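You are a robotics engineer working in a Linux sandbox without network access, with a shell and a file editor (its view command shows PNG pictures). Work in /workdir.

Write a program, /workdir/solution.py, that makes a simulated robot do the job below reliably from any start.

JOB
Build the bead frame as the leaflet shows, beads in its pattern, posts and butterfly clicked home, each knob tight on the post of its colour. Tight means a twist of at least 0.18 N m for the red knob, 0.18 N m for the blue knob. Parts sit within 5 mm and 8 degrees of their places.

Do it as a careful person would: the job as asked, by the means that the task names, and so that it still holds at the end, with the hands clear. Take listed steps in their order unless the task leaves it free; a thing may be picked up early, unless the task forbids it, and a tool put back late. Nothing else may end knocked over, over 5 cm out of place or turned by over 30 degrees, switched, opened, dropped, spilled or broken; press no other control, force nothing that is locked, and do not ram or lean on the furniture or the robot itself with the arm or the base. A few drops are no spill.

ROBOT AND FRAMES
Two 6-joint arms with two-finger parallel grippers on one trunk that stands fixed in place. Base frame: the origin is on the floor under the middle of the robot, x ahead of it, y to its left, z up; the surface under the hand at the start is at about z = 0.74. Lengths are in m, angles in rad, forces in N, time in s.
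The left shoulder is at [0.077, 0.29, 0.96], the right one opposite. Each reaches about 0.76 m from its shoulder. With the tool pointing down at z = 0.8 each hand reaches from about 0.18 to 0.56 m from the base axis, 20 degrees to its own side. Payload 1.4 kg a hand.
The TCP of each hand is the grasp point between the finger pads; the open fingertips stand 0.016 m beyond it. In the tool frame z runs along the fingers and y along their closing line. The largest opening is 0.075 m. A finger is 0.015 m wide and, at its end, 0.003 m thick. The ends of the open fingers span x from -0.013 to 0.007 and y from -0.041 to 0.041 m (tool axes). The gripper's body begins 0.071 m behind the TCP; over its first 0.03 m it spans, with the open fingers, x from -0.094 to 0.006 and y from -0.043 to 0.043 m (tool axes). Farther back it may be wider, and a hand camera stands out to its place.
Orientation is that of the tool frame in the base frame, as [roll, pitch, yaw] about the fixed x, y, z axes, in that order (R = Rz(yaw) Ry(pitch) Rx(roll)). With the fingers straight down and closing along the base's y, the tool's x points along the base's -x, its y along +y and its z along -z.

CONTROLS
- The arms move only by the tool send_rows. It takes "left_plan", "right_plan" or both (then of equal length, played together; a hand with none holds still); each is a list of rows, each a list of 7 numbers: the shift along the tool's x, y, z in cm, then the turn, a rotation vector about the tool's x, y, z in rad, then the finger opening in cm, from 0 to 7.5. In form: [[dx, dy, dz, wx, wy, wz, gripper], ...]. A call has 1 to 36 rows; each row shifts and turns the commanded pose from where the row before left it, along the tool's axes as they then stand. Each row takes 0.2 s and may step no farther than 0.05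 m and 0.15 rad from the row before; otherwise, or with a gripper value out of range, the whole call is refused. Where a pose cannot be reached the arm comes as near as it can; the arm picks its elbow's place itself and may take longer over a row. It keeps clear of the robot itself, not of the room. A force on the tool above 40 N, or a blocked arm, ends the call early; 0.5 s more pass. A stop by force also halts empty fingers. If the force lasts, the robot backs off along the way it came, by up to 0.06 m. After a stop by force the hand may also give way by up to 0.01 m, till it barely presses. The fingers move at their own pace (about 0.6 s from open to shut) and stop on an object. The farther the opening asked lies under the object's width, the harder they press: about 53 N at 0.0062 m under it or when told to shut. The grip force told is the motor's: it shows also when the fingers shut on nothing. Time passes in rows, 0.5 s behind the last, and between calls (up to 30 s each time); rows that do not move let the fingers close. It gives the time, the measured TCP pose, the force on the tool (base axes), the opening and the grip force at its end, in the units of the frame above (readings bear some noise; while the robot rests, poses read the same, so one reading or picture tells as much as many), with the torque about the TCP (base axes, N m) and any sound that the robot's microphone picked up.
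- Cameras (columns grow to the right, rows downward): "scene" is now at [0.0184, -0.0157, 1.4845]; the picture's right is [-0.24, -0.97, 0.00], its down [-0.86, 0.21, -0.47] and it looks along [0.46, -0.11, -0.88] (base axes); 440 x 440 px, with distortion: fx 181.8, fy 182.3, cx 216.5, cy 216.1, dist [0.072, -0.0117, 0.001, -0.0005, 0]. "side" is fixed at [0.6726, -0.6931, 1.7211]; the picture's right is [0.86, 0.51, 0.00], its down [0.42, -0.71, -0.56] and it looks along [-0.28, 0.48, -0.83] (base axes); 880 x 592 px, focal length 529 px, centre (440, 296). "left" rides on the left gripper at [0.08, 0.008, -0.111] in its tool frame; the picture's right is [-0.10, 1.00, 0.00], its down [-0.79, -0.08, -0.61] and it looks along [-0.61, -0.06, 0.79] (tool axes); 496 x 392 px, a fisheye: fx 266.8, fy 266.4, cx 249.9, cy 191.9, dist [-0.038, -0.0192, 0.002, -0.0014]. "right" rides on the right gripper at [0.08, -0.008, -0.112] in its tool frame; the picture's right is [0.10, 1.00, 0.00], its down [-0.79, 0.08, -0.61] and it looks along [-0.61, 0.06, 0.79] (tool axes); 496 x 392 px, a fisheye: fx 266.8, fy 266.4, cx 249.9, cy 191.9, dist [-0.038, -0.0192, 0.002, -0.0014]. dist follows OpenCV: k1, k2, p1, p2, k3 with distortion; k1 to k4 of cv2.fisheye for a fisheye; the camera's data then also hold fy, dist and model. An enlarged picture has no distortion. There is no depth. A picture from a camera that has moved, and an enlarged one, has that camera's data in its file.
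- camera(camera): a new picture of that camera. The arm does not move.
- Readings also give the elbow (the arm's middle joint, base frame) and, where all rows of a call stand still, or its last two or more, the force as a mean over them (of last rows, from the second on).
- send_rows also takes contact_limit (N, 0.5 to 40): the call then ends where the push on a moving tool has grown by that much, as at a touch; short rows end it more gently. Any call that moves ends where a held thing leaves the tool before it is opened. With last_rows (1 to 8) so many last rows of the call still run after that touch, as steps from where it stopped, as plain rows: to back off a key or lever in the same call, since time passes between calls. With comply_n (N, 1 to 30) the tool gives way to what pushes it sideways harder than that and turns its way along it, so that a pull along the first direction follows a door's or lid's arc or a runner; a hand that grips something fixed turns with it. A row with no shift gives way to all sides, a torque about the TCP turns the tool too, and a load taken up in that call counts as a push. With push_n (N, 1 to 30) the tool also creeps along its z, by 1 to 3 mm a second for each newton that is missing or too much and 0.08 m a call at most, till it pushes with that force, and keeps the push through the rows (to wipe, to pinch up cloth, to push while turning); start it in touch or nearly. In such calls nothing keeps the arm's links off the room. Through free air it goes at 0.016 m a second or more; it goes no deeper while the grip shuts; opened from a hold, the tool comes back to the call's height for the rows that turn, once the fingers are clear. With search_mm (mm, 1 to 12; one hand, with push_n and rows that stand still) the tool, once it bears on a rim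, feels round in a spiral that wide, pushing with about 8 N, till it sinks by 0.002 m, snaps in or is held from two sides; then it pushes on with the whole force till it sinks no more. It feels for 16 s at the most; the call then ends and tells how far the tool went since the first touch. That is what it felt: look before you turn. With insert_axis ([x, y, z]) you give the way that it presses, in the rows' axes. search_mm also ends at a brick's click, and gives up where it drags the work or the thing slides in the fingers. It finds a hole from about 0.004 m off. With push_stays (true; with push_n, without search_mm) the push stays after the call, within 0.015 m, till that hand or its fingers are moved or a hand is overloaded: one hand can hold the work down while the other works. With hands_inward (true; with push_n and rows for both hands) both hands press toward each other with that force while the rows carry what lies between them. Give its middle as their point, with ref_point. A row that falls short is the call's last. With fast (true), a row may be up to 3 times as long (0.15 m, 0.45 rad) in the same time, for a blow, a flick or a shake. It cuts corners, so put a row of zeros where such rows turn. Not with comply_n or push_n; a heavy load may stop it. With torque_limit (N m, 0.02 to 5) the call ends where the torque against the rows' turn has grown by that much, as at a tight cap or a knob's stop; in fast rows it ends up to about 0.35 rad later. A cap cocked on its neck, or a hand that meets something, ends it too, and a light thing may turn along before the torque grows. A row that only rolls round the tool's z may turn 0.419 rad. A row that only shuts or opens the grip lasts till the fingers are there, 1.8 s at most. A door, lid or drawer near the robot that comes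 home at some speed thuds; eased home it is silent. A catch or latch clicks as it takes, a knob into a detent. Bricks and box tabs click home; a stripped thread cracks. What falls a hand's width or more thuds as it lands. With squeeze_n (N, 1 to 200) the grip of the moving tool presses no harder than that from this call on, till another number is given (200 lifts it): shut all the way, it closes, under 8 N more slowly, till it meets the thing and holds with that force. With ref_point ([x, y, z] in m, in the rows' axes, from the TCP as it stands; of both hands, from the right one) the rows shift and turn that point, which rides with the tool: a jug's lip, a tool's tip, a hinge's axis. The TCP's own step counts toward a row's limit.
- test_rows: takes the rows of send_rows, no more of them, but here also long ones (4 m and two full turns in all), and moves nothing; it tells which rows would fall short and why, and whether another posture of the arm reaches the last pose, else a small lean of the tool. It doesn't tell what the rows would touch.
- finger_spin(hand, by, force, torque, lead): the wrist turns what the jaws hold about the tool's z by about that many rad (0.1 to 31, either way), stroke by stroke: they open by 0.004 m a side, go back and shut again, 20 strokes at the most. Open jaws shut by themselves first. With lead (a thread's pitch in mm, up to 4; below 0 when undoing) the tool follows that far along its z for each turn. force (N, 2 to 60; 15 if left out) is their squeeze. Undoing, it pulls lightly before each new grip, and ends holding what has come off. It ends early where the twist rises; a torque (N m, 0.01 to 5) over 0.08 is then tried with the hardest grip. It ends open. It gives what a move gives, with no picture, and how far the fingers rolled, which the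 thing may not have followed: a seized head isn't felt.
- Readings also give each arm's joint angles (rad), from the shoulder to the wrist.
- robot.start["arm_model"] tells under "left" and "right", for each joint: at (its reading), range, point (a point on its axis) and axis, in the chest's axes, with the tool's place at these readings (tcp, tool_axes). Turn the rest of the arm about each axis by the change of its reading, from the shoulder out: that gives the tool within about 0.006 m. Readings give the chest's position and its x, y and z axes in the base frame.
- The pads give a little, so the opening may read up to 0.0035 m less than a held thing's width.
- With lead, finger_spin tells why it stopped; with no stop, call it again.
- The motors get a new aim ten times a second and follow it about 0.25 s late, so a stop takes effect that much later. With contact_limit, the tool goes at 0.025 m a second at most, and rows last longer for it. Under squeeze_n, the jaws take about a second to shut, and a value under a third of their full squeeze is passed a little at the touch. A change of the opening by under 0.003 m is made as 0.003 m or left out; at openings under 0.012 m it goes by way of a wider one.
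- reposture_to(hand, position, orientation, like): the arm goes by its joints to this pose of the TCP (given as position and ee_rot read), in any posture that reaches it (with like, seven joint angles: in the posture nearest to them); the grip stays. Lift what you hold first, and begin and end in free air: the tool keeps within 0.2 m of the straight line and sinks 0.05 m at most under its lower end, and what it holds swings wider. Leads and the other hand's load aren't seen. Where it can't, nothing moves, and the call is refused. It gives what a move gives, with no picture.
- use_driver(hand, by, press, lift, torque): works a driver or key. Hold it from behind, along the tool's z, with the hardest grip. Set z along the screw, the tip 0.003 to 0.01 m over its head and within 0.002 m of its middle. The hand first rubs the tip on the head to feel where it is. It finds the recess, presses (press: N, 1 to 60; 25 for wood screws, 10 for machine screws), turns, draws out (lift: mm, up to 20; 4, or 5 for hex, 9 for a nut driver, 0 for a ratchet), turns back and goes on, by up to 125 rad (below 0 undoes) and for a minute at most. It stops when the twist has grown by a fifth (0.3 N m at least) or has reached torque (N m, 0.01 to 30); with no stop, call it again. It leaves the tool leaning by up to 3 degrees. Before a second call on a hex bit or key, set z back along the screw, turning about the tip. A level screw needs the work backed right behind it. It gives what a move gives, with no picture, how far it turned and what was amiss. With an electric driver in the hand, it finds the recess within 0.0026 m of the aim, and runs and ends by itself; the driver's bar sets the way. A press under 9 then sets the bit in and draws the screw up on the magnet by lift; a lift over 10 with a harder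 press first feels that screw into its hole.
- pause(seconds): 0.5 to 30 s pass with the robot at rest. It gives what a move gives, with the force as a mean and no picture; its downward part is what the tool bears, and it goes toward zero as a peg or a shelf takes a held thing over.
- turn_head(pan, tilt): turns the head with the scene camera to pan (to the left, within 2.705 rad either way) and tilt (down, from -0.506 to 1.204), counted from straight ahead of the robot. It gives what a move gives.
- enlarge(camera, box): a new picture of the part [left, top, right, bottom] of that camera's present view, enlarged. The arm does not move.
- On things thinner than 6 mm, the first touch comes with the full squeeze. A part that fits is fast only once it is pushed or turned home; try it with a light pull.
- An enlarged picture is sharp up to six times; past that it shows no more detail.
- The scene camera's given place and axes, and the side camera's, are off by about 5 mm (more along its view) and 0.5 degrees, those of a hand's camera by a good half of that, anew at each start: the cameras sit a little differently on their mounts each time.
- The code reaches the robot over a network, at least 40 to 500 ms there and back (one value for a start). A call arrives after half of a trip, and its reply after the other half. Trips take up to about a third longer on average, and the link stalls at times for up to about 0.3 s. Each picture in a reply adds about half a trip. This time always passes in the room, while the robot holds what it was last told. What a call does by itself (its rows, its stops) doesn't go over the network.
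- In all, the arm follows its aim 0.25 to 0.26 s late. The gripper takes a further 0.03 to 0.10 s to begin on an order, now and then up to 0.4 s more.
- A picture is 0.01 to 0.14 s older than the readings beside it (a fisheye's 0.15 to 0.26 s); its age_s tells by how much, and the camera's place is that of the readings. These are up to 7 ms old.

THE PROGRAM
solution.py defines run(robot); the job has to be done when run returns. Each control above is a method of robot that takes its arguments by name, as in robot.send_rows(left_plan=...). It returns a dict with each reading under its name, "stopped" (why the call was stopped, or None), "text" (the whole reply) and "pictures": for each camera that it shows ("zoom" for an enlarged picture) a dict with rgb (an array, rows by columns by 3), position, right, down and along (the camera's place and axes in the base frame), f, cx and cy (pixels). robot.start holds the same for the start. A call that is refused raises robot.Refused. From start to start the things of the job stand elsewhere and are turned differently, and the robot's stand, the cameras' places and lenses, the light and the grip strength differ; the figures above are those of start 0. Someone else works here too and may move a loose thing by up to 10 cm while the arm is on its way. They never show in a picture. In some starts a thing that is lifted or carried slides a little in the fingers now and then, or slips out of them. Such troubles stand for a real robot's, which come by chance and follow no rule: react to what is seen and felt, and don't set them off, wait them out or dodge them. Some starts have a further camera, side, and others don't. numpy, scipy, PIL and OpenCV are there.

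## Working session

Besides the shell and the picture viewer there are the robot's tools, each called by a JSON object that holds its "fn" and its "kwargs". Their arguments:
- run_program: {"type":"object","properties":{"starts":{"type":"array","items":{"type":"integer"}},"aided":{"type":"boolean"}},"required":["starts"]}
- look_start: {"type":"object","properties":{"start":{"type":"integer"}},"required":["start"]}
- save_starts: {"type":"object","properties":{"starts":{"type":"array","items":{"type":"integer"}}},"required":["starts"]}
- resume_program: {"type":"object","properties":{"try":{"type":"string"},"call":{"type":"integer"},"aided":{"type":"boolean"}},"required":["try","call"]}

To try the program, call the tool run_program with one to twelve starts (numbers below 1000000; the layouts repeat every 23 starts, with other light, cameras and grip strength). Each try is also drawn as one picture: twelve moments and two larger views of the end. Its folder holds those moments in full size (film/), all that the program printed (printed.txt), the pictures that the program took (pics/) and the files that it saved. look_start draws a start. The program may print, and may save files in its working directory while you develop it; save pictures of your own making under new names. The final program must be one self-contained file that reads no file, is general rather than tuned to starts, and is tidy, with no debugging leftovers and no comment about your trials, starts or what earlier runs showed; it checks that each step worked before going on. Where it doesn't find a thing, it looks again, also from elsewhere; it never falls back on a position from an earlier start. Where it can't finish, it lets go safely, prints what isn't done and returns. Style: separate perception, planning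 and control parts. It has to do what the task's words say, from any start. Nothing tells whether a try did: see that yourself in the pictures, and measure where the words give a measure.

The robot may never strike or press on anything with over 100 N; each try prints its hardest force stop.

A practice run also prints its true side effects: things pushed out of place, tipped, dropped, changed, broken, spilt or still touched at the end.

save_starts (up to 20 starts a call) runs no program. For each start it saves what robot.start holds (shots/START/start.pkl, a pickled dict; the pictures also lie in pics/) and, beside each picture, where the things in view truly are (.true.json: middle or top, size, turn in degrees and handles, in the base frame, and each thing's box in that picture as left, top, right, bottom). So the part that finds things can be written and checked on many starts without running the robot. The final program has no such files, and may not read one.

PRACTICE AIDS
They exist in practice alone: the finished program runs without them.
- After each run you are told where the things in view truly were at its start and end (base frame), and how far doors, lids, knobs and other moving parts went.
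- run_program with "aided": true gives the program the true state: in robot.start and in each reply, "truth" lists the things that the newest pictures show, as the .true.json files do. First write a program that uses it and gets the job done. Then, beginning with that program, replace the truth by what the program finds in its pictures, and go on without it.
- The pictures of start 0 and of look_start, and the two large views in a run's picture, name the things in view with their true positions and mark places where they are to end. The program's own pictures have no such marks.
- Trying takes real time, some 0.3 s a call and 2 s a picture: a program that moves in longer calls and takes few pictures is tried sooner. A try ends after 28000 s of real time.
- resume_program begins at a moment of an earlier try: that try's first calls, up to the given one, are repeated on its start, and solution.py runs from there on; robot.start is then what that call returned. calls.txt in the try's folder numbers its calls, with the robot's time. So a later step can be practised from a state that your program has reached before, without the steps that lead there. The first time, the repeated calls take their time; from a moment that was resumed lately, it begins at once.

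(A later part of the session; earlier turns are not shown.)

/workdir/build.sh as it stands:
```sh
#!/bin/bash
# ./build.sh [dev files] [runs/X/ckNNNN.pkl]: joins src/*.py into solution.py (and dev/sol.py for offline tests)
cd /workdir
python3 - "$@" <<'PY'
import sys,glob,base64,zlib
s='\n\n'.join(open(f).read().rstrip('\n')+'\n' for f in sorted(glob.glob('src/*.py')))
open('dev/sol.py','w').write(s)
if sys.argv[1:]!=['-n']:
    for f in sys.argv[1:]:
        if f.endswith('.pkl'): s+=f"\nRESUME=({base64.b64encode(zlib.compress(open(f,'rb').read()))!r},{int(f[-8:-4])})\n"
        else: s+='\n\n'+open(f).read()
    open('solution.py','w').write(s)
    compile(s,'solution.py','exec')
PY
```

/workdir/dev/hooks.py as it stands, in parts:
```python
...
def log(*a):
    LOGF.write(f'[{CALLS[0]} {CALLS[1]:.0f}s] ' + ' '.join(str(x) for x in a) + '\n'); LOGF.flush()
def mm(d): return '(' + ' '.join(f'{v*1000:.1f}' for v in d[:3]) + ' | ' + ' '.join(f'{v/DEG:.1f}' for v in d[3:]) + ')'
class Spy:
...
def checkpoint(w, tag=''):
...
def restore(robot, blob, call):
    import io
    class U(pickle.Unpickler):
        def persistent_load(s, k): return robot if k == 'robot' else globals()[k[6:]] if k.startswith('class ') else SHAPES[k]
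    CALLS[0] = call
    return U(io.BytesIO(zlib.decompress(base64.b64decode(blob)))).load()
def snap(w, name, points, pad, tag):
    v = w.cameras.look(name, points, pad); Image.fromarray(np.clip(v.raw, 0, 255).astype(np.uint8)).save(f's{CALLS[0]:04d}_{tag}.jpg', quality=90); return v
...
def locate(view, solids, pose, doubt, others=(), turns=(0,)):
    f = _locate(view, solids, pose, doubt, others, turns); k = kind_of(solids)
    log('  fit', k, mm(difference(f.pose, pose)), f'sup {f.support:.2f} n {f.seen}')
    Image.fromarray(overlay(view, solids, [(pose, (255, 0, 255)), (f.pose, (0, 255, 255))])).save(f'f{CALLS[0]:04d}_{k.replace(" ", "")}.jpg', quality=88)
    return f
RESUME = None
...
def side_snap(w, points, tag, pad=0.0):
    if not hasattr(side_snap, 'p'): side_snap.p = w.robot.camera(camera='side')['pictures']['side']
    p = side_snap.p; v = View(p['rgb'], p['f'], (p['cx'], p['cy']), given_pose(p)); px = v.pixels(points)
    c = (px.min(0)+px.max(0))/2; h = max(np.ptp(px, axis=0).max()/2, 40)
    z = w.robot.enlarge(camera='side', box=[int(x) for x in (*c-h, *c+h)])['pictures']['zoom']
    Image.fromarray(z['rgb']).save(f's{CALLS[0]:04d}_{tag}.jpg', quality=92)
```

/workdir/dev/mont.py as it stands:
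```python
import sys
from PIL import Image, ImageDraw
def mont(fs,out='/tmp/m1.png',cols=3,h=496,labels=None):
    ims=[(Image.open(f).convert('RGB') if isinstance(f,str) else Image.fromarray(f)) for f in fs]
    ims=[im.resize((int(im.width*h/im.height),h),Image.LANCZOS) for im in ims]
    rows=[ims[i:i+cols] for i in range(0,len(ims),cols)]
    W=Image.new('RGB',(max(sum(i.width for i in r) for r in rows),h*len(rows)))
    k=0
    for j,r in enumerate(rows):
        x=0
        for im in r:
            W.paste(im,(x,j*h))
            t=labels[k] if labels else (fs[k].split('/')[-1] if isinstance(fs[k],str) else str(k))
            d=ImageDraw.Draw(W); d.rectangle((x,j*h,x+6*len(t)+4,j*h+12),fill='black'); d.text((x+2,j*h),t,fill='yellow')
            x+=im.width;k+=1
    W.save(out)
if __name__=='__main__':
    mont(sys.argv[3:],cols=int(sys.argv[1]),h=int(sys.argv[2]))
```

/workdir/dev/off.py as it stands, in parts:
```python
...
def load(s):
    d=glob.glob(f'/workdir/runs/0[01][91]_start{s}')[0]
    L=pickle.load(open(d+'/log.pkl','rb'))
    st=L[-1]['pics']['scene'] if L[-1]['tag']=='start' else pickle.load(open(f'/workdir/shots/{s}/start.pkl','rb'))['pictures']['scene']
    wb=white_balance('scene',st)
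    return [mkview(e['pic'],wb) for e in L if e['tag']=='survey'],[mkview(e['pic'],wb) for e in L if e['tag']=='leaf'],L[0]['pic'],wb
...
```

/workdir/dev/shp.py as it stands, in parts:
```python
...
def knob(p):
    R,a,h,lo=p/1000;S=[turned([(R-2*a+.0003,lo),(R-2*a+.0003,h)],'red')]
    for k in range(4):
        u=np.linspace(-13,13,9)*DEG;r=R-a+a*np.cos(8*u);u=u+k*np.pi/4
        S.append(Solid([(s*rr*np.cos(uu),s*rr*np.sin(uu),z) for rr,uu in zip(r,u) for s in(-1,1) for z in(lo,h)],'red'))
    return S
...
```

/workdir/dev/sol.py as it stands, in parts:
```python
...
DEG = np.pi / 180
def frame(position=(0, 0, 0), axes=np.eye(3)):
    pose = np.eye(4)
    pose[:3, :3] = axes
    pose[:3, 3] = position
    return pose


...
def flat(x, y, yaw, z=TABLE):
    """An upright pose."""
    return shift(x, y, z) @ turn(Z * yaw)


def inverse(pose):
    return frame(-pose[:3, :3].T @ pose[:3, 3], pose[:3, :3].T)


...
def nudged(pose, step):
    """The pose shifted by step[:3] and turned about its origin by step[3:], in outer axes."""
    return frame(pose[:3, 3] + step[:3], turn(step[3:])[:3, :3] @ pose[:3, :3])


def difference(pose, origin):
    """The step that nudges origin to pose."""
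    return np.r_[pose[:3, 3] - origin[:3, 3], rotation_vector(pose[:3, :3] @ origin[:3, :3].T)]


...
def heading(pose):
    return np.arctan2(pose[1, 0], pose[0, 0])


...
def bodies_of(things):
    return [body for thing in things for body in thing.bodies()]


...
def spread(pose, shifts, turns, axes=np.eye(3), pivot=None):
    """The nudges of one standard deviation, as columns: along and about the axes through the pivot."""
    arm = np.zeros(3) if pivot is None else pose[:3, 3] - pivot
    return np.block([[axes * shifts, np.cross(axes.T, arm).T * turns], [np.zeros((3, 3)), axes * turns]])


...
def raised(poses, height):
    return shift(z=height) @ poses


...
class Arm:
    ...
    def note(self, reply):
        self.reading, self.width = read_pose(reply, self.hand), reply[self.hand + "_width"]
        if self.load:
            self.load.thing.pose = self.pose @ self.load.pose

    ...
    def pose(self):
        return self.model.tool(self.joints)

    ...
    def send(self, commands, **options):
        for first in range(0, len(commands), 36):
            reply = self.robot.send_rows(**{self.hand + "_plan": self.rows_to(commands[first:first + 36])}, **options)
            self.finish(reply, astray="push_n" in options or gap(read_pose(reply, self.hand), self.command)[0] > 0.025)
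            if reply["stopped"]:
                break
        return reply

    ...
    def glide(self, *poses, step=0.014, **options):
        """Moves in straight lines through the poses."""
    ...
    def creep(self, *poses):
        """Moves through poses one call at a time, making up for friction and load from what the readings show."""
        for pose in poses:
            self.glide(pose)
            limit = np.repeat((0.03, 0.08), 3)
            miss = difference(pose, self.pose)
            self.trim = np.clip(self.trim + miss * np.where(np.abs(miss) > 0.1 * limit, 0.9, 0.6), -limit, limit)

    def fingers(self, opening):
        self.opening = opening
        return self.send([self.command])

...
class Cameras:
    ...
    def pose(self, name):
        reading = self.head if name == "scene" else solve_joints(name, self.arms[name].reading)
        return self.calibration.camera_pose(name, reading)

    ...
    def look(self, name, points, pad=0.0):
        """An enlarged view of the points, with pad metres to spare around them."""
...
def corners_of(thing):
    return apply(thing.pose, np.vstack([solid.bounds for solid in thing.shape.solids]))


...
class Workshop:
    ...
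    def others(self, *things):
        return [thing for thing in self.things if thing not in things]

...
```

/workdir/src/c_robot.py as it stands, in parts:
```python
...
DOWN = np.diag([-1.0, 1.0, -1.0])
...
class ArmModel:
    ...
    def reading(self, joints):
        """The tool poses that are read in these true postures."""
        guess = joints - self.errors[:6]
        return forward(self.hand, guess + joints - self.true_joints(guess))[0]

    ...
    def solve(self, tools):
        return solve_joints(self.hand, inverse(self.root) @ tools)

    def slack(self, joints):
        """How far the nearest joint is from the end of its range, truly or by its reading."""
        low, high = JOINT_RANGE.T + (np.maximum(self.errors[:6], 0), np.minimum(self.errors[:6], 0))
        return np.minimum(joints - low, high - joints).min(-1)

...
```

```bash
cd /workdir && cat runs/026_start0/log.txt | cut -c1-170; python3 dev/mont.py 3 440 runs/026_start0/s0*.jpg
```

```text
[687 925s]   fit rail (1.5 -1.4 1.6 | -0.1 0.1 0.3) sup 0.93 n 80.0
[689 925s]   refine rail 2 (0.1 0.4 -0.2 | -0.0 -0.1 0.0) sup 0.80 n 164 z 0.9797
[690 925s]   fit base (-0.6 0.2 0.9 | 0.0 0.3 0.0) sup 0.98 n 220.0
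[691 925s]   fit rail (-1.8 1.1 0.0 | 0.0 -0.0 -0.5) sup 1.00 n 76.0
[695 929s]   refine base 2 (-0.1 0.0 0.1 | -0.0 0.1 -0.0) sup 0.99 n 332 z 0.7410
[696 929s]   fit rail (-0.2 -0.3 -0.1 | -0.0 -0.0 0.0) sup 0.97 n 80.2
[696 929s]   miss (-1.0 0.1 55.8 | 0.1 -0.0 0.1)
[699 931s]   refine base 2 (0.0 -0.0 0.0 | 0.0 -0.1 0.0) sup 0.99 n 322 z 0.7410
[700 931s]   fit rail (-0.2 -0.1 -0.1 | -0.0 -0.0 0.1) sup 1.00 n 80.2
[700 931s]   miss (-0.6 -0.2 51.1 | -0.2 0.0 0.1)
[703 934s]   refine base 2 (0.0 -0.0 -0.1 | -0.0 0.0 -0.0) sup 0.98 n 323 z 0.7410
[704 934s]   fit rail (0.2 -0.0 -0.1 | -0.0 -0.0 -0.0) sup 1.00 n 86.0
[704 934s]   miss (-0.2 0.2 48.3 | 0.1 0.2 0.0)
[707 939s]   call send_rows right {'push_n': 5} F [4.2, 7.2, 0.5] w 0.0398 
[707 939s]   bear (-1.0 -0.3 31.3 | 0.0 0.0 0.0)
[708 941s]   call send_rows right {'push_n': 5} F [4.4, 6.3, -0.8] w 0.0398 
[708 941s]   bear (-1.7 0.2 16.6 | 0.0 0.0 0.0)
[709 943s]   call send_rows right {'push_n': 5} F [3.9, 5.2, -0.3] w 0.0398 
[709 943s]   bear (-1.9 0.1 8.6 | 0.0 0.0 0.0)
[710 944s]   call send_rows right {'push_n': 5} F [4.0, 6.9, 3.5] w 0.0398 
[710 944s]   bear (-2.2 0.3 1.9 | 0.0 0.0 0.0)
[714 947s]   fit base (1.8 0.4 1.4 | 0.2 0.1 0.0) sup 0.75 n 96.0
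[716 947s]   refine base 2 (-0.4 -0.4 0.7 | -0.0 0.1 -0.1) sup 0.98 n 163 z 0.7422
[717 947s]   fit rail (0.3 -0.0 0.0 | 0.1 0.0 0.9) sup 0.96 n 53.0
[719 947s]   refine rail 2 (-0.4 0.6 -1.1 | -0.2 -0.0 -1.0) sup 0.99 n 91 z 0.9120
[719 947s] RESULT True rail (-0.5 -0.1 -1.1 | 0.0 -0.0 -0.0)
[719 947s] CHECKPOINT built rail
[722 959s]   fit red knob (0.2 -0.8 0.6 | 0.1 -0.0 1.4) sup 1.00 n 79.0
[731 972s]   fit red knob (-0.1 -1.4 0.3 | -0.2 -0.1 0.4) sup 0.79 n 55.4
[737 979s]   fit red knob (-0.2 -1.1 0.5 | -0.0 0.0 0.6) sup 1.00 n 79.0
[742 993s]   fit red knob (2.3 3.4 -0.2 | 0.0 0.0 0.5) sup 1.00 n 73.0
[748 1001s] CHECKPOINT fetched knob
[751 1008s]   fit red knob (-0.5 2.0 0.2 | -0.4 0.2 0.0) sup 0.84 n 50.2
[752 1008s]   fit base (-0.7 1.4 0.3 | 0.2 0.1 0.2) sup 0.88 n 146.0
[753 1008s]   refine base 1 (-0.1 -0.0 -0.1 | -0.0 0.0 -0.0) sup 0.94 n 157 z 0.7402
[757 1012s]   refine base 1 (-0.7 -0.6 -0.0 | 0.0 -0.1 -0.2) sup 0.93 n 125 z 0.7402
[757 1012s]   miss (-0.5 -0.3 28.7 | -0.1 0.2 0.3)
[760 1014s]   refine base 1 (0.2 -0.0 -0.1 | -0.0 0.0 0.0) sup 0.94 n 122 z 0.7402
[760 1014s]   miss (-0.8 0.4 24.4 | -0.0 0.2 0.3)
[763 1016s]   refine base 1 (-0.3 -0.6 0.4 | -0.1 -0.0 -0.1) sup 0.94 n 117 z 0.7406
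[763 1016s]   miss (1.4 0.7 20.0 | 0.2 -0.2 0.4)
[766 1018s]   refine base 1 (-1.0 -0.2 -0.4 | 0.0 0.1 -0.1) sup 0.94 n 116 z 0.7402
[766 1018s]   miss (0.8 0.3 19.5 | 0.2 -0.1 0.2)
[767 1020s] CHECKPOINT hover knob
[771 1022s]   call send_rows left {'push_n': 5} F [1.7, -1.1, 1.9] w 0.0336 
[771 1022s]   bear (0.1 -0.7 10.9 | 0.0 0.0 0.0)
[772 1024s]   call send_rows left {'push_n': 5} F [2.5, -0.6, 6.6] w 0.0336 
[772 1024s]   bear (0.2 -0.9 7.5 | 0.0 0.0 0.0)
[773 1025s]   call send_rows left {'push_n': 5} F [2.4, -1.5, 6.7] w 0.0336 
[773 1025s]   bear (0.2 -0.9 7.5 | 0.0 0.0 0.0)
[773 1025s] CHECKPOINT knob down
```

View /tmp/m1.png

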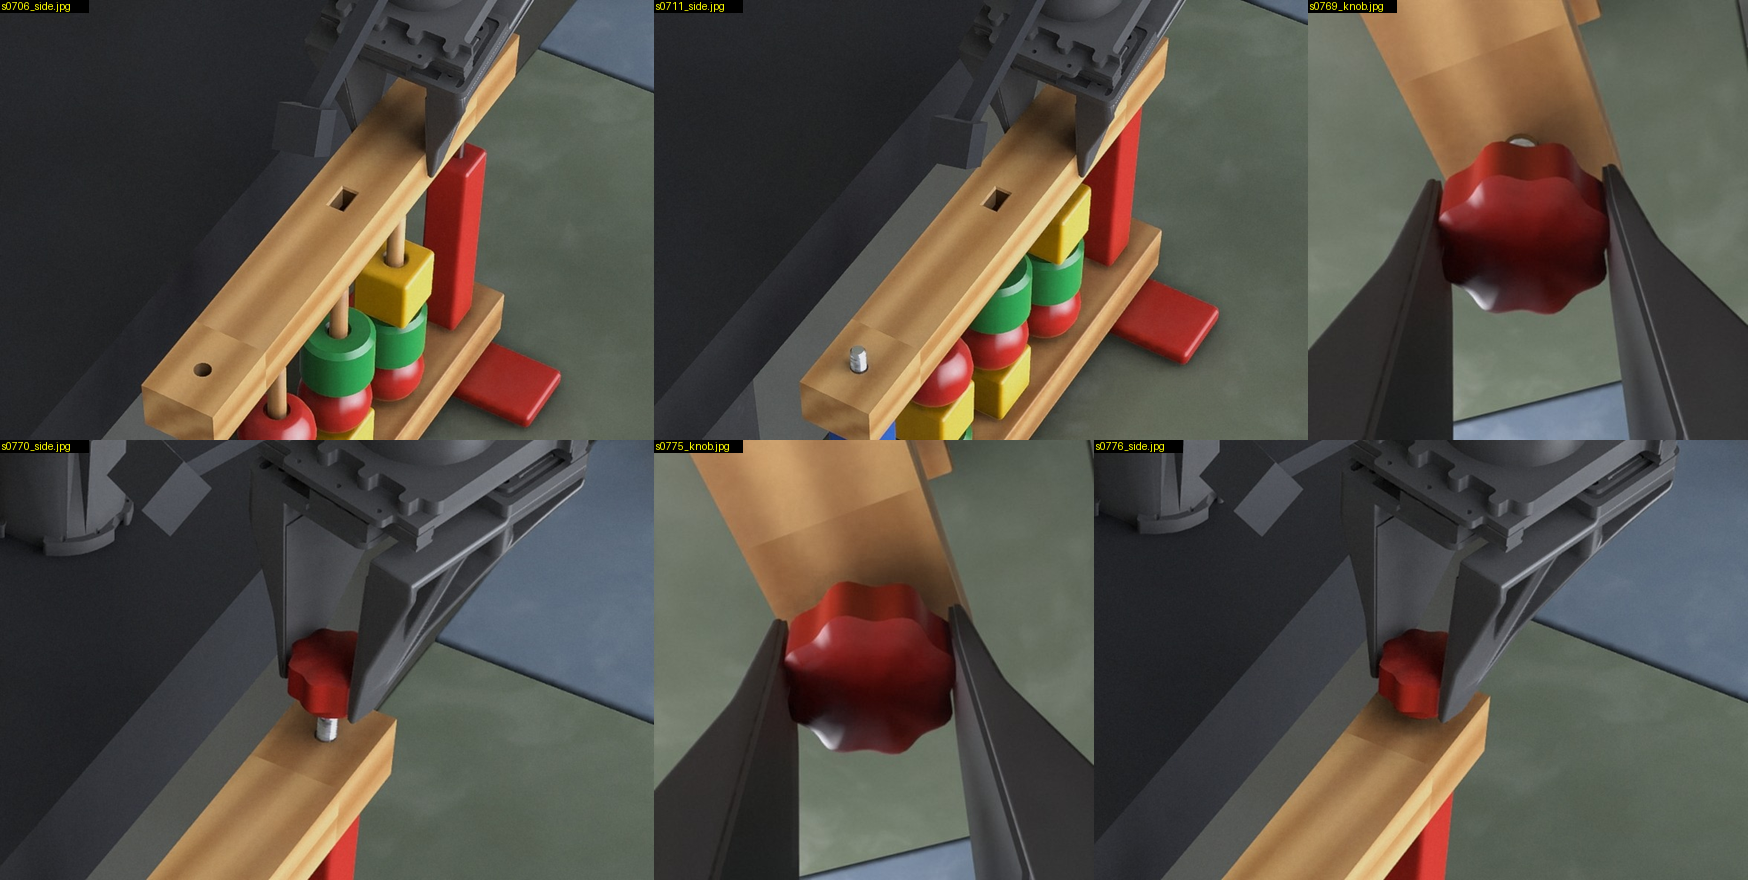

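```bash
cd /workdir && cat > dev/exp3.py <<'EOF'
def run(robot):
    try:
        w = restore(Spy(robot), *RESUME)
        aim = w.aim; arm = aim.arm
        log('joints', arm.joints)
        for by in (3, 6, 12, 20, 31):
            r = w.robot.finger_spin(hand=arm.hand, by=by, lead=1.25, force=15, torque=0.25)
            log(r['text'].replace('\n', ' / '))
            arm.note(r); log('joints', arm.joints, mm(np.r_[aim.miss, 0, 0, 0]))
            snap(w, arm.hand, corners_of(arm.load.thing), 0.02, 'knob')
            side_snap(w, corners_of(arm.load.thing), 'side')
    except Exception:
        log(traceback.format_exc()); print(traceback.format_exc()[-600:])
EOF
./build.sh dev/hooks.py dev/exp3.py runs/026_start0/ck0773.pkl
```

```text
(no output)
```

{"fn": "resume_program", "kwargs": {"try": "026_start0", "call": 773}}

```text
start 0: the program ran to its end; ended at 1199 s after 22 calls; force stops 0; side effects: bf knob red is still touched; picture: runs/027_start0/film.png
truly, at the start (base frame, m): frame base middle [0.468, -0.183, 0.762], turned -91.0 degrees; wooden rod middle [0.537, 0.181, 0.827], turned 177.0 degrees; wooden rod middle [0.534, 0.116, 0.827], turned 177.0 degrees; wooden rod middle [0.531, 0.051, 0.827], turned 177.0 degrees; ball bead middle [0.288, -0.102, 0.757], turned -140.0 degrees; ball bead middle [0.399, 0.05, 0.757], turned -10.0 degrees; ball bead middle [0.624, 0.166, 0.757], turned -168.0 degrees; cube bead middle [0.289, 0.246, 0.757], turned -87.0 degrees; cube bead middle [0.319, 0.364, 0.757], turned 53.0 degrees; cube bead middle [0.502, 0.268, 0.757], turned -24.0 degrees; drum bead middle [0.478, 0.343, 0.757], turned -124.0 degrees; drum bead middle [0.228, 0.032, 0.757], turned 132.0 degrees; drum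 bead middle [0.369, 0.294, 0.757], turned 169.0 degrees; top rail middle [0.247, -0.426, 0.754], turned -82.0 degrees; red post middle [0.524, -0.452, 0.843], turned -101.0 degrees; red knob middle [0.352, -0.306, 0.75], turned 63.0 degrees
truly, at the end (base frame, m): frame base middle [0.282, 0.004, 0.762], turned -90.0 degrees; ball bead middle [0.281, 0.003, 0.836], turned 174.0 degrees; ball bead middle [0.283, -0.061, 0.871], turned 126.0 degrees; ball bead middle [0.281, 0.068, 0.801], turned 121.0 degrees; cube bead middle [0.281, 0.069, 0.871], turned -89.0 degrees; cube bead middle [0.282, -0.061, 0.836], turned 0.0 degrees; cube bead middle [0.282, 0.004, 0.801], turned -180.0 degrees; drum bead middle [0.282, 0.005, 0.871], turned 57.0 degrees; drum bead middle [0.283, -0.061, 0.801], turned -48.0 degrees; drum bead middle [0.281, 0.067, 0.836], turned 171.0 degrees; top rail middle [0.282, 0.004, 0.926], turned 90.0 degrees; red post middle [0.282, 0.139, 0.858], turned 0.0 degrees; red knob middle [0.282, 0.139, 0.957], turned 154.0 degrees; blue post middle [0.283, -0.131, 0.858], turned -90.0 degrees; blue knob middle [0.354, -0.449, 0.75], turned 106.0 degrees; wooden butterfly middle [0.497, -0.592, 0.789], turned -101.0 degrees
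```

```bash
cd /workdir; grep -v "  call" runs/027_start0/log.txt | cut -c1-900; python3 dev/mont.py 4 330 runs/027_start0/s0*.jpg
```

```text
[773 0s] joints [0.4729 0.0055 1.8823 1.2542 1.5719 1.7794]
[774 1033s] t: 1033.2 / left_position: [0.2855, 0.1473, 0.9659] / left_ee_rot: [-3.109, -0.04, 1.403] / left_ft_force: [-0.6, 1.4, 0.3] / left_mean force: [0.73, 0.98, 1.59] / left_moment: [0.04, -0.07, -0.04] / left_width: 0.0517 / left_finger_force: 0.1 / left_joint angles: [0.742, 0.127, 0.0, 1.754, 1.309, 1.587, -0.997] / left_elbow: [0.0999, 0.2642, 1.222] / right_position: [0.0627, -0.5184, 1.0276] / right_ee_rot: [3.103, 0.085, 1.543] / right_ft_force: [-1.0, 0.5, 0.7] / right_mean force: [0.07, 0.11, -0.28] / right_moment: [-0.04, 0.0, -0.03] / right_width: 0.0444 / right_finger_force: 0.0 / right_joint angles: [-1.588, -0.099, 0.0, 1.719, 1.435, 1.534, 0.01] / right_elbow: [0.0601, -0.2941, 1.2231] / chest position: [-0.0, 0.0, 0.96] / chest axes: [[1.0, 0.0, 0.0], [0.0, 1.0, 0.0], [0.0, 0.0, 1.0]] / head pan, tilt: [-0.148, 1.0] / fingers rolled: 3.002 / strokes: 2
[774 1033s] joints [ 0.7333  0.1227  1.764   1.2572  1.5627 -0.9647] (-1.3 3.1 5.6 | 0.0 0.0 0.0)
[779 1066s] t: 1066.2 / left_position: [0.2865, 0.1423, 0.964] / left_ee_rot: [-3.089, -0.021, 0.868] / left_ft_force: [2.0, -2.5, 1.8] / left_moment: [-0.04, 0.04, 0.06] / left_width: 0.0324 / left_finger_force: 14.0 / left_joint angles: [0.778, 0.063, 0.0, 1.829, 1.304, 1.587, -1.496] / left_elbow: [0.0861, 0.274, 1.2231] / right_position: [0.0627, -0.5183, 1.0276] / right_ee_rot: [3.103, 0.085, 1.543] / right_ft_force: [0.7, -0.2, -0.2] / right_moment: [-0.03, 0.01, 0.01] / right_width: 0.0444 / right_finger_force: 0.1 / right_joint angles: [-1.588, -0.099, 0.0, 1.719, 1.436, 1.534, 0.01] / right_elbow: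 [0.0601, -0.2941, 1.2231] / chest position: [-0.0, 0.0, 0.96] / chest axes: [[1.0, 0.0, 0.0], [0.0, 1.0, 0.0], [0.0, 0.0, 1.0]] / head pan, tilt: [-0.148, 1.0] / fingers rolled: 0.75 / strokes: 4 / stopped: the arm has no room for the strokes
[779 1066s] joints [ 0.7704  0.0593  1.8378  1.2513  1.5638 -1.4626] (-1.0 -1.2 4.5 | 0.0 0.0 0.0)
[783 1129s] t: 1128.6 / left_position: [0.2856, 0.1455, 0.962] / left_ee_rot: [-3.101, -0.04, 1.232] / left_ft_force: [2.8, -1.9, 1.5] / left_mean force: [2.49, -2.4, 0.84] / left_moment: [0.03, -0.03, 0.07] / left_width: 0.0743 / left_finger_force: 0.0 / left_joint angles: [0.759, 0.112, 0.0, 1.787, 1.295, 1.59, -1.148] / left_elbow: [0.0958, 0.2658, 1.222] / right_position: [0.0627, -0.5181, 1.0276] / right_ee_rot: [3.103, 0.085, 1.543] / right_ft_force: [-0.2, -0.1, 0.8] / right_mean force: [0.06, -0.31, -0.06] / right_moment: [-0.02, 0.01, 0.0] / right_width: 0.0444 / right_finger_force: 0.1 / right_joint angles: [-1.588, -0.099, 0.0, 1.719, 1.436, 1.534, 0.01] / right_elbow: [0.0601, -0.2941, 1.2231] / chest position: [-0.0, 0.0, 0.96] / chest axes: [[1.0, 0.0, 0.0], [0.0, 1.0, 0.0], [0.0, 0.0, 1.0]] / head pan, tilt: [-0.148, 1.0] / fingers rolled: 0.052 / strokes: 3
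[783 1129s] joints [ 0.7522  0.1075  1.7968  1.2438  1.5667 -1.1165] (-1.5 1.6 1.9 | 0.0 0.0 0.0)
[787 1161s] t: 1160.7 / left_position: [0.2819, 0.1412, 0.9592] / left_ee_rot: [-3.083, 0.002, 0.309] / left_ft_force: [3.2, -1.0, 1.6] / left_moment: [-0.11, 0.15, -0.01] / left_width: 0.032 / left_finger_force: 13.2 / left_joint angles: [0.78, -0.035, 0.0, 1.943, 1.288, 1.597, -2.051] / left_elbow: [0.068, 0.292, 1.224] / right_position: [0.0627, -0.518, 1.0276] / right_ee_rot: [3.103, 0.084, 1.543] / right_ft_force: [-0.7, 0.0, 0.2] / right_moment: [-0.01, 0.06, -0.03] / right_width: 0.0444 / right_finger_force: 0.0 / right_joint angles: [-1.588, -0.099, 0.0, 1.719, 1.436, 1.534, 0.01] / right_elbow: [0.0601, -0.2941, 1.2231] / chest position: [-0.0, 0.0, 0.96] / chest axes: [[1.0, 0.0, 0.0], [0.0, 1.0, 0.0], [0.0, 0.0, 1.0]] / head pan, tilt: [-0.148, 1.0] / fingers rolled: 0.576 / strokes: 4 / stopped: the arm has no room for the strokes
[787 1161s] joints [ 0.7724 -0.0404  1.9537  1.2335  1.5722 -2.02  ] (-5.3 -1.4 0.8 | 0.0 0.0 0.0)
[791 1198s] t: 1197.7 / left_position: [0.2714, 0.1385, 0.9579] / left_ee_rot: [-3.066, 0.011, 0.274] / left_ft_force: [-1.9, 1.5, -0.1] / left_moment: [-0.09, -0.05, -0.05] / left_width: 0.0262 / left_finger_force: 12.2 / left_joint angles: [0.815, -0.044, 0.0, 1.957, 1.3, 1.595, -2.053] / left_elbow: [0.066, 0.2941, 1.2239] / right_position: [0.0627, -0.518, 1.0276] / right_ee_rot: [3.103, 0.084, 1.543] / right_ft_force: [0.1, -0.2, -0.3] / right_moment: [0.01, -0.02, 0.02] / right_width: 0.0444 / right_finger_force: 0.0 / right_joint angles: [-1.588, -0.099, 0.0, 1.719, 1.436, 1.534, 0.01] / right_elbow: [0.0601, -0.2941, 1.2231] / chest position: [-0.0, 0.0, 0.96] / chest axes: [[1.0, 0.0, 0.0], [0.0, 1.0, 0.0], [0.0, 0.0, 1.0]] / head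 pan, tilt: [-0.148, 1.0] / fingers rolled: 0.052 / strokes: 3 / stopped: the arm has no room for the strokes
[791 1198s] joints [ 0.8077 -0.0488  1.9664  1.2482  1.5721 -2.0198] (-16.3 -4.0 -0.7 | 0.0 0.0 0.0)
```

View /tmp/m1.png

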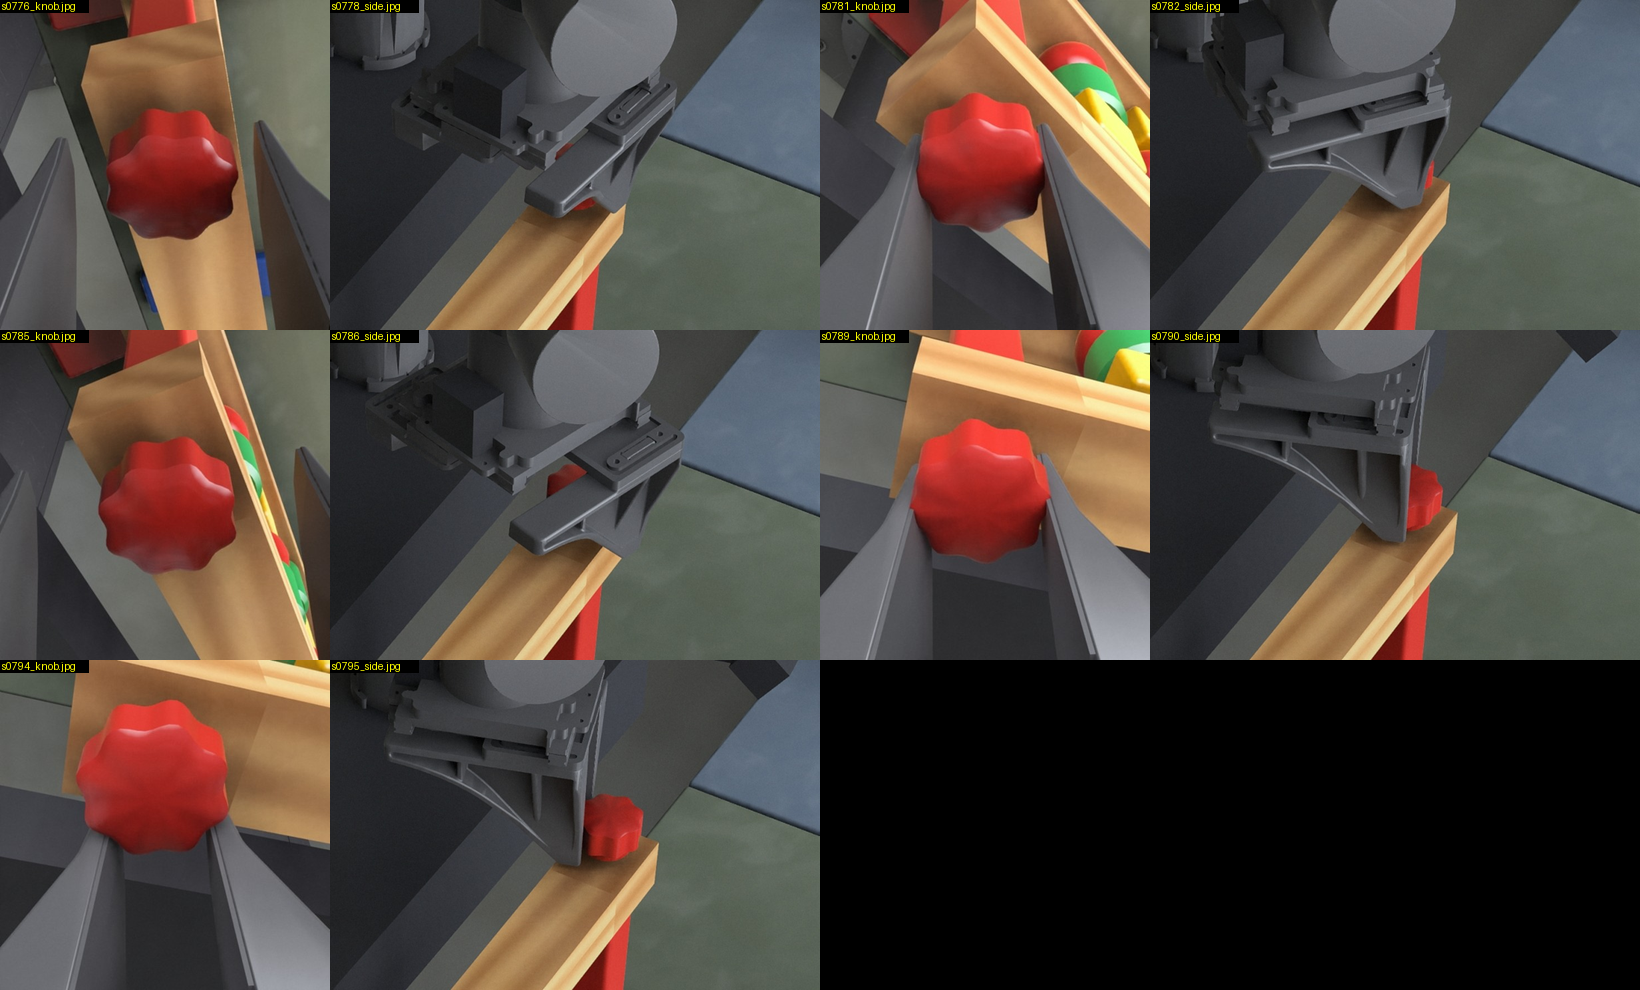

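```bash
cd /workdir && cat > dev/exp3.py <<'EOF'
def arc(arm, thing, grasp, a, b, step=0.13):
    """tool poses about the knob's axis from yaw a to yaw b"""
    n = int(abs(b - a) / step) + 1
    return [flat(*thing.pose[:2, 3], a + (b - a) * (i + 1) / n, thing.pose[2, 3]) @ grasp for i in range(n)]
def limits(arm, thing, grasp):
    yaws = np.arange(-5, 5, 0.02) + heading(arm.pose @ inverse(grasp))
    ok = arm.model.slack(arm.model.solve(np.array([flat(*thing.pose[:2, 3], y, thing.pose[2, 3]) @ grasp for y in yaws]))) > 0.12
    i = j = len(yaws) // 2
    while not ok[i]: i = j = i + (1 if ok[i + 15] else -1)
    while ok[i - 1]: i -= 1
    while ok[j + 1]: j += 1
    return yaws[len(yaws) // 2], yaws[i], yaws[j]
def run(robot):
    try:
        w = restore(Spy(robot), *RESUME)
        aim = w.aim; arm = aim.arm; knob = arm.load.thing
        grasp = frame((0, 0, 0.020), DOWN); log('grasp', inverse(arm.load.pose)[:3])
        knob.pose = flat(*knob.pose[:2, 3], heading(knob.pose), knob.pose[2, 3]); arm.load = None
        seat = (w.base.pose @ aim.seat)[2, 3]
        for k in range(16):
            now, low, high = limits(arm, knob, grasp)
            cmds = [nudged(arm.model.reading(arm.model.solve(p)), arm.trim) for p in arc(arm, knob, grasp, now, low)]
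            r = arm.send(cmds, push_n=3, torque_limit=0.12, squeeze_n=20)
            end = limits(arm, knob, grasp)[0]
            log('stroke', k, round(now - low, 2), 'left', round((end - low + 1) % (2 * np.pi) - 1, 2), 'M', r['left_moment'], r['stopped'], mm(difference(arm.pose, arc(arm, knob, grasp, now, end)[-1])))
            stopped = r['stopped']
            arm.fingers(0.047)
            now, low, high = limits(arm, knob, grasp)
            arm.glide(raised(arm.pose, 0.002))
            arm.send([nudged(arm.model.reading(arm.model.solve(p)), arm.trim) for p in arc(arm, knob, grasp, now, high)])
            best = None
            v = w.cameras.look(arm.hand, corners_of(knob), 0.014)
            f = locate(v, knob.shape.details, knob.pose, spread(knob.pose, (0.002, 0.002, 0.002), (0.006, 0.006, 0.3), pivot=knob.centre), bodies_of(w.others(knob)), np.array([0, 1, -1]) * 15 * DEG)
            knob.pose = flat(*f.pose[:2, 3], heading(f.pose), f.pose[2, 3]); log('height', round((knob.pose[2, 3] - seat) * 1000, 2))
            goal = arc(arm, knob, grasp, now, high)[-1]
            arm.creep(goal, goal); log('centre', mm(difference(arm.pose, goal)))
            arm.fingers(0)
            if stopped and knob.pose[2, 3] - seat < 0.002: break
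        checkpoint(w, 'seated')
        now = limits(arm, knob, grasp)[0]
        for k in range(25):
            r = arm.send([nudged(arm.model.reading(arm.model.solve(p)), arm.trim) for p in arc(arm, knob, grasp, now - 0.04 * k, now - 0.04 * k - 0.04)], squeeze_n=200)
            log('twist', k, 'M', r['left_moment'], 'F', r['left_ft_force'], 'w', arm.width, mm(difference(arm.reading, arm.command)))
        side_snap(w, corners_of(knob), 'side')
    except Exception:
        log(traceback.format_exc()); print(traceback.format_exc()[-600:])
EOF
./build.sh dev/hooks.py dev/exp3.py runs/026_start0/ck0773.pkl
```

```text
(no output)
```

{"fn": "resume_program", "kwargs": {"try": "026_start0", "call": 773}}

```text
start 0: the program ran to its end; ended at 1282 s after 117 calls; force stops 0; side effects: bf knob red is still touched; picture: runs/028_start0/film.png
truly, at the start (base frame, m): frame base middle [0.468, -0.183, 0.762], turned -91.0 degrees; wooden rod middle [0.537, 0.181, 0.827], turned 177.0 degrees; wooden rod middle [0.534, 0.116, 0.827], turned 177.0 degrees; wooden rod middle [0.531, 0.051, 0.827], turned 177.0 degrees; ball bead middle [0.288, -0.102, 0.757], turned -140.0 degrees; ball bead middle [0.399, 0.05, 0.757], turned -10.0 degrees; ball bead middle [0.624, 0.166, 0.757], turned -168.0 degrees; cube bead middle [0.289, 0.246, 0.757], turned -87.0 degrees; cube bead middle [0.319, 0.364, 0.757], turned 53.0 degrees; cube bead middle [0.502, 0.268, 0.757], turned -24.0 degrees; drum bead middle [0.478, 0.343, 0.757], turned -124.0 degrees; drum bead middle [0.228, 0.032, 0.757], turned 132.0 degrees; drum bead middle [0.369, 0.294, 0.757], turned 169.0 degrees; top rail middle [0.247, -0.426, 0.754], turned -82.0 degrees; red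 post middle [0.524, -0.452, 0.843], turned -101.0 degrees; red knob middle [0.352, -0.306, 0.75], turned 63.0 degrees
truly, at the end (base frame, m): frame base middle [0.251, 0.005, 0.762], turned -106.0 degrees; ball bead middle [0.25, 0.004, 0.837], turned 158.0 degrees; ball bead middle [0.234, -0.058, 0.872], turned 109.0 degrees; ball bead middle [0.269, 0.067, 0.802], turned 104.0 degrees; cube bead middle [0.268, 0.067, 0.872], turned -106.0 degrees; cube bead middle [0.233, -0.058, 0.837], turned -16.0 degrees; cube bead middle [0.251, 0.005, 0.802], turned 164.0 degrees; drum bead middle [0.251, 0.006, 0.872], turned 41.0 degrees; drum bead middle [0.234, -0.058, 0.802], turned -64.0 degrees; drum bead middle [0.268, 0.065, 0.837], turned 154.0 degrees; top rail middle [0.251, 0.005, 0.926], turned 74.0 degrees; red post middle [0.289, 0.134, 0.858], turned -16.0 degrees; red knob middle [0.289, 0.134, 0.951], turned -36.0 degrees; blue post middle [0.214, -0.125, 0.858], turned -107.0 degrees; blue knob middle [0.354, -0.449, 0.75], turned 106.0 degrees; wooden butterfly middle [0.497, -0.592, 0.789], turned -101.0 degrees
```

```bash
cd /workdir; grep -v "  fit" runs/028_start0/log.txt | cut -c1-250 | grep -v "call send_rows left {'squeeze_n': 200} F .* w 0.03[0-9]* $" 
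```

```text
[773 0s] grasp [[ 0.5015 -0.8652 -0.0038  0.0008]
 [-0.8651 -0.5015  0.0072 -0.001 ]
 [-0.0082 -0.0004 -1.      0.0197]]
[774 1037s]   call send_rows left {'push_n': 3, 'torque_limit': 0.12, 'squeeze_n': 20} F [1.6, -1.2, 4.5] w 0.0338 
[774 1037s] stroke 0 3.96 left 0.0 M [-0.12, 0.06, 0.07] None (2.9 2.7 -1.1 | 0.5 -1.2 -0.0)
[779 1046s] height 7.17
[781 1049s] centre (-2.4 -1.6 -0.5 | -0.2 0.2 -0.1)
[783 1059s]   call send_rows left {'push_n': 3, 'torque_limit': 0.12, 'squeeze_n': 20} F [0.7, 0.4, 2.7] w 0.032 
[783 1059s] stroke 1 4.12 left 0.01 M [-0.1, 0.04, 0.04] None (2.9 2.5 -1.9 | 0.4 -1.0 -0.0)
[788 1068s] height 6.35
[790 1071s] centre (-2.3 -1.2 -1.1 | -0.5 0.5 -0.1)
[792 1083s]   call send_rows left {'push_n': 3, 'torque_limit': 0.12, 'squeeze_n': 20} F [3.4, -3.3, 5.3] w 0.032 
[792 1083s] stroke 2 4.12 left 0.01 M [0.12, -0.13, 0.11] None (4.3 3.6 -3.7 | 1.0 -1.8 0.0)
[797 1092s] height 5.53
[799 1096s] centre (-2.3 -1.9 -1.5 | -0.3 0.7 0.2)
[801 1109s]   call send_rows left {'push_n': 3, 'torque_limit': 0.12, 'squeeze_n': 20} F [4.3, 0.0, 6.2] w 0.032 
[801 1109s] stroke 3 4.12 left 0.01 M [-0.04, 0.24, -0.02] None (4.0 2.7 -3.6 | 0.9 -2.0 -0.0)
[806 1119s] height 4.84
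[808 1122s] centre (-0.4 -1.8 -0.6 | -0.2 0.4 -0.2)
[810 1132s]   call send_rows left {'push_n': 3, 'torque_limit': 0.12, 'squeeze_n': 20} F [-1.8, 1.8, -0.7] w 0.0329 
[810 1132s] stroke 4 4.12 left 0.01 M [-0.03, -0.12, 0.06] None (3.3 2.8 -2.0 | 0.9 -1.4 0.0)
[815 1141s] height 4.35
[817 1144s] centre (-1.3 -1.5 -1.1 | -0.4 0.5 -0.2)
[819 1155s]   call send_rows left {'push_n': 3, 'torque_limit': 0.12, 'squeeze_n': 20} F [1.7, -1.7, 3.1] w 0.034 
[819 1155s] stroke 5 4.12 left 0.02 M [-0.25, -0.19, 0.03] None (3.3 2.5 -2.1 | 1.1 -1.2 0.0)
[824 1164s] height 3.37
[826 1167s] centre (-2.0 -1.4 -1.6 | -0.4 0.3 -0.3)
[828 1178s]   call send_rows left {'push_n': 3, 'torque_limit': 0.12, 'squeeze_n': 20} F [2.7, -3.0, 6.2] w 0.0343 
[828 1178s] stroke 6 4.12 left 0.01 M [0.1, 0.18, 0.07] None (3.6 2.5 -1.7 | 0.7 -1.1 0.0)
[833 1187s] height 2.2
[835 1190s] centre (-2.3 -1.0 -1.1 | -0.2 0.5 -0.0)
[837 1204s]   call send_rows left {'push_n': 3, 'torque_limit': 0.12, 'squeeze_n': 20} F [3.8, -1.3, 4.3] w 0.0329 
[837 1204s] stroke 7 4.12 left 0.01 M [-0.05, 0.05, 0.05] None (3.2 2.2 -1.5 | 0.6 -1.5 -0.0)
[842 1213s] height 1.37
[844 1215s] centre (-1.7 -1.2 -1.5 | -0.2 0.7 -0.1)
[846 1228s]   call send_rows left {'push_n': 3, 'torque_limit': 0.12, 'squeeze_n': 20} F [2.2, -1.2, 2.7] w 0.032 
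[846 1228s] stroke 8 4.12 left 0.02 M [-0.21, -0.24, 0.07] None (3.8 2.7 -2.8 | 1.2 -1.3 0.0)
[851 1238s] height 0.94
[853 1240s] centre (-0.9 -0.6 -0.7 | -0.3 -0.0 0.1)
[855 1248s]   call send_rows left {'push_n': 3, 'torque_limit': 0.12, 'squeeze_n': 20} F [-1.7, 1.3, -0.7] w 0.032 stopped in row 13 (left hand): the torque grew by the amount asked; the commanded pose is now the measured one
[855 1248s] stroke 9 4.14 left 2.62 M [-0.1, -0.05, -0.09] stopped in row 13 (left hand): the torque grew by the amount asked; the commanded pose is now the measured one (-4.1 2.0 -1.2 | 0.2 0.7 -0.0)
[860 1253s] height 0.34
[862 1256s] centre (-0.3 -0.5 -0.8 | -0.1 0.1 0.4)
[863 1257s] CHECKPOINT seated
[864 1258s] twist 0 M [-0.04, -0.16, 0.18] F [-4.4, 0.3, -1.0] w 0.0317 (0.9 -0.7 -0.8 | -0.1 0.1 1.8)
[865 1259s] twist 1 M [-0.21, 0.08, 0.22] F [-3.4, 1.5, -0.8] w 0.0317 (0.7 -1.1 -0.7 | -0.1 -0.1 2.1)
[866 1260s] twist 2 M [0.03, 0.24, 0.24] F [-2.8, 0.6, 0.4] w 0.0317 (0.4 -1.2 -0.9 | -0.1 -0.1 2.4)
[867 1261s] twist 3 M [-0.16, 0.16, 0.24] F [-4.0, 1.0, -0.1] w 0.0317 (0.5 -1.7 -0.7 | -0.1 -0.1 2.5)
[868 1262s] twist 4 M [-0.24, 0.0, 0.31] F [-5.0, 1.9, -3.6] w 0.0317 (0.5 -1.6 -0.8 | -0.0 -0.1 2.6)
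[869 1263s] twist 5 M [-0.28, 0.0, 0.3] F [-4.6, 2.1, -2.8] w 0.0317 (0.7 -1.9 -0.7 | -0.0 -0.2 2.9)
[870 1264s] twist 6 M [-0.18, -0.03, 0.42] F [-4.5, 1.4, -2.9] w 0.0317 (1.3 -1.2 -1.0 | 0.0 -0.2 2.9)
[871 1265s] twist 7 M [-0.12, 0.07, 0.36] F [-2.9, 1.0, -3.3] w 0.0317 (1.2 -1.7 -0.8 | -0.0 -0.3 3.1)
[872 1266s] twist 8 M [-0.14, 0.0, 0.41] F [-3.5, 2.4, -0.6] w 0.0317 (3.0 -2.1 -1.3 | -0.1 -0.3 3.4)
[873 1267s] twist 9 M [-0.3, 0.06, 0.48] F [-3.4, 2.3, -1.8] w 0.0317 (3.7 -2.3 -0.8 | -0.1 -0.3 3.9)
[874 1268s] twist 10 M [-0.05, 0.24, 0.46] F [-2.3, 2.2, -1.5] w 0.0317 (4.3 -2.2 -1.1 | -0.1 -0.5 4.2)
[875 1269s] twist 11 M [-0.27, 0.15, 0.54] F [-3.3, 3.9, -2.1] w 0.0317 (4.7 -2.4 -1.0 | -0.1 -0.5 4.3)
[876 1270s] twist 12 M [-0.15, 0.3, 0.58] F [1.0, 2.5, -0.9] w 0.0317 (4.7 -2.7 -0.9 | -0.1 -0.7 4.8)
[877 1270s] twist 13 M [-0.28, 0.09, 0.64] F [-3.8, 2.3, -1.3] w 0.0317 (5.5 -2.6 -1.2 | -0.2 -0.6 4.8)
[878 1271s] twist 14 M [-0.2, 0.34, 0.71] F [2.5, -0.3, 0.3] w 0.0317 (6.7 -3.3 -1.1 | -0.1 -0.6 5.1)
[879 1272s] twist 15 M [-0.05, 0.3, 0.7] F [-2.0, 3.4, -0.5] w 0.0317 (6.6 -3.4 -1.2 | -0.1 -0.8 5.6)
[880 1273s] twist 16 M [-0.22, 0.27, 0.78] F [-2.9, 3.8, -0.3] w 0.0317 (6.6 -3.4 -1.2 | -0.2 -0.7 5.6)
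[881 1274s] twist 17 M [-0.14, 0.29, 0.81] F [-1.5, 3.0, -0.3] w 0.0317 (7.4 -3.7 -1.0 | -0.1 -0.9 6.0)
[882 1275s] twist 18 M [-0.04, 0.39, 0.95] F [-3.1, 0.9, 0.7] w 0.0317 (7.5 -3.7 -1.1 | -0.1 -1.0 6.4)
[883 1276s] twist 19 M [-0.01, 0.27, 0.4] F [-3.4, 2.9, -1.2] w 0.0317 (4.5 -3.8 -1.1 | -0.3 -0.9 3.9)
[884 1277s] twist 20 M [-0.1, 0.06, 0.79] F [-4.2, 1.2, -2.2] w 0.0317 (5.6 -4.5 -1.0 | -0.3 -0.8 5.5)
[885 1278s] twist 21 M [0.01, 0.18, 0.87] F [-2.4, 1.9, -0.2] w 0.0317 (5.9 -4.8 -1.1 | -0.3 -0.8 6.3)
[886 1279s] twist 22 M [0.06, 0.24, 0.48] F [-1.5, 0.0, -1.9] w 0.0317 (5.3 -4.5 -0.8 | -0.4 -0.9 4.0)
[887 1280s] twist 23 M [-0.34, 0.2, 0.75] F [-1.3, 3.4, -0.4] w 0.0317 (6.5 -5.3 -0.8 | -0.3 -1.0 5.4)
[888 1281s] twist 24 M [-0.33, 0.07, 0.49] F [-4.4, 1.9, -1.3] w 0.0317 (5.3 -4.6 -1.1 | -0.4 -0.8 4.0)
```

```bash
cd /workdir
grep -n "truly" -A0 runs/019_start2/printed.txt | head -2; cat runs/019_start2/calls.txt | sed -n 55,66p; python3 dev/mont.py 2 496 runs/019_start2/f0064_base.jpg runs/019_start2/film.png; cat shots/2/pics/000_scene.true.json | python3 -c "
import json,sys
d=json.load(sys.stdin);print(d.keys());print(d['things'][0])"
```

```text
55 99.4 s enlarge
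56 99.9 s enlarge
57 100.3 s enlarge
58 100.8 s enlarge
59 101.4 s enlarge
60 101.9 s enlarge
61 102.3 s enlarge
62 110.0 s send_rows
63 114.0 s send_rows
64 114.3 s enlarge
dict_keys(['time_s', 'things'])
{'name': 'frame base', 'centre': [0.397, -0.229, 0.762], 'size': [0.34, 0.15, 0.044], 'yaw': -3.0, 'tilt': 0, 'foot_top_z': [0.74, 0.784], 'box': [207, 149, 270, 234]}
```

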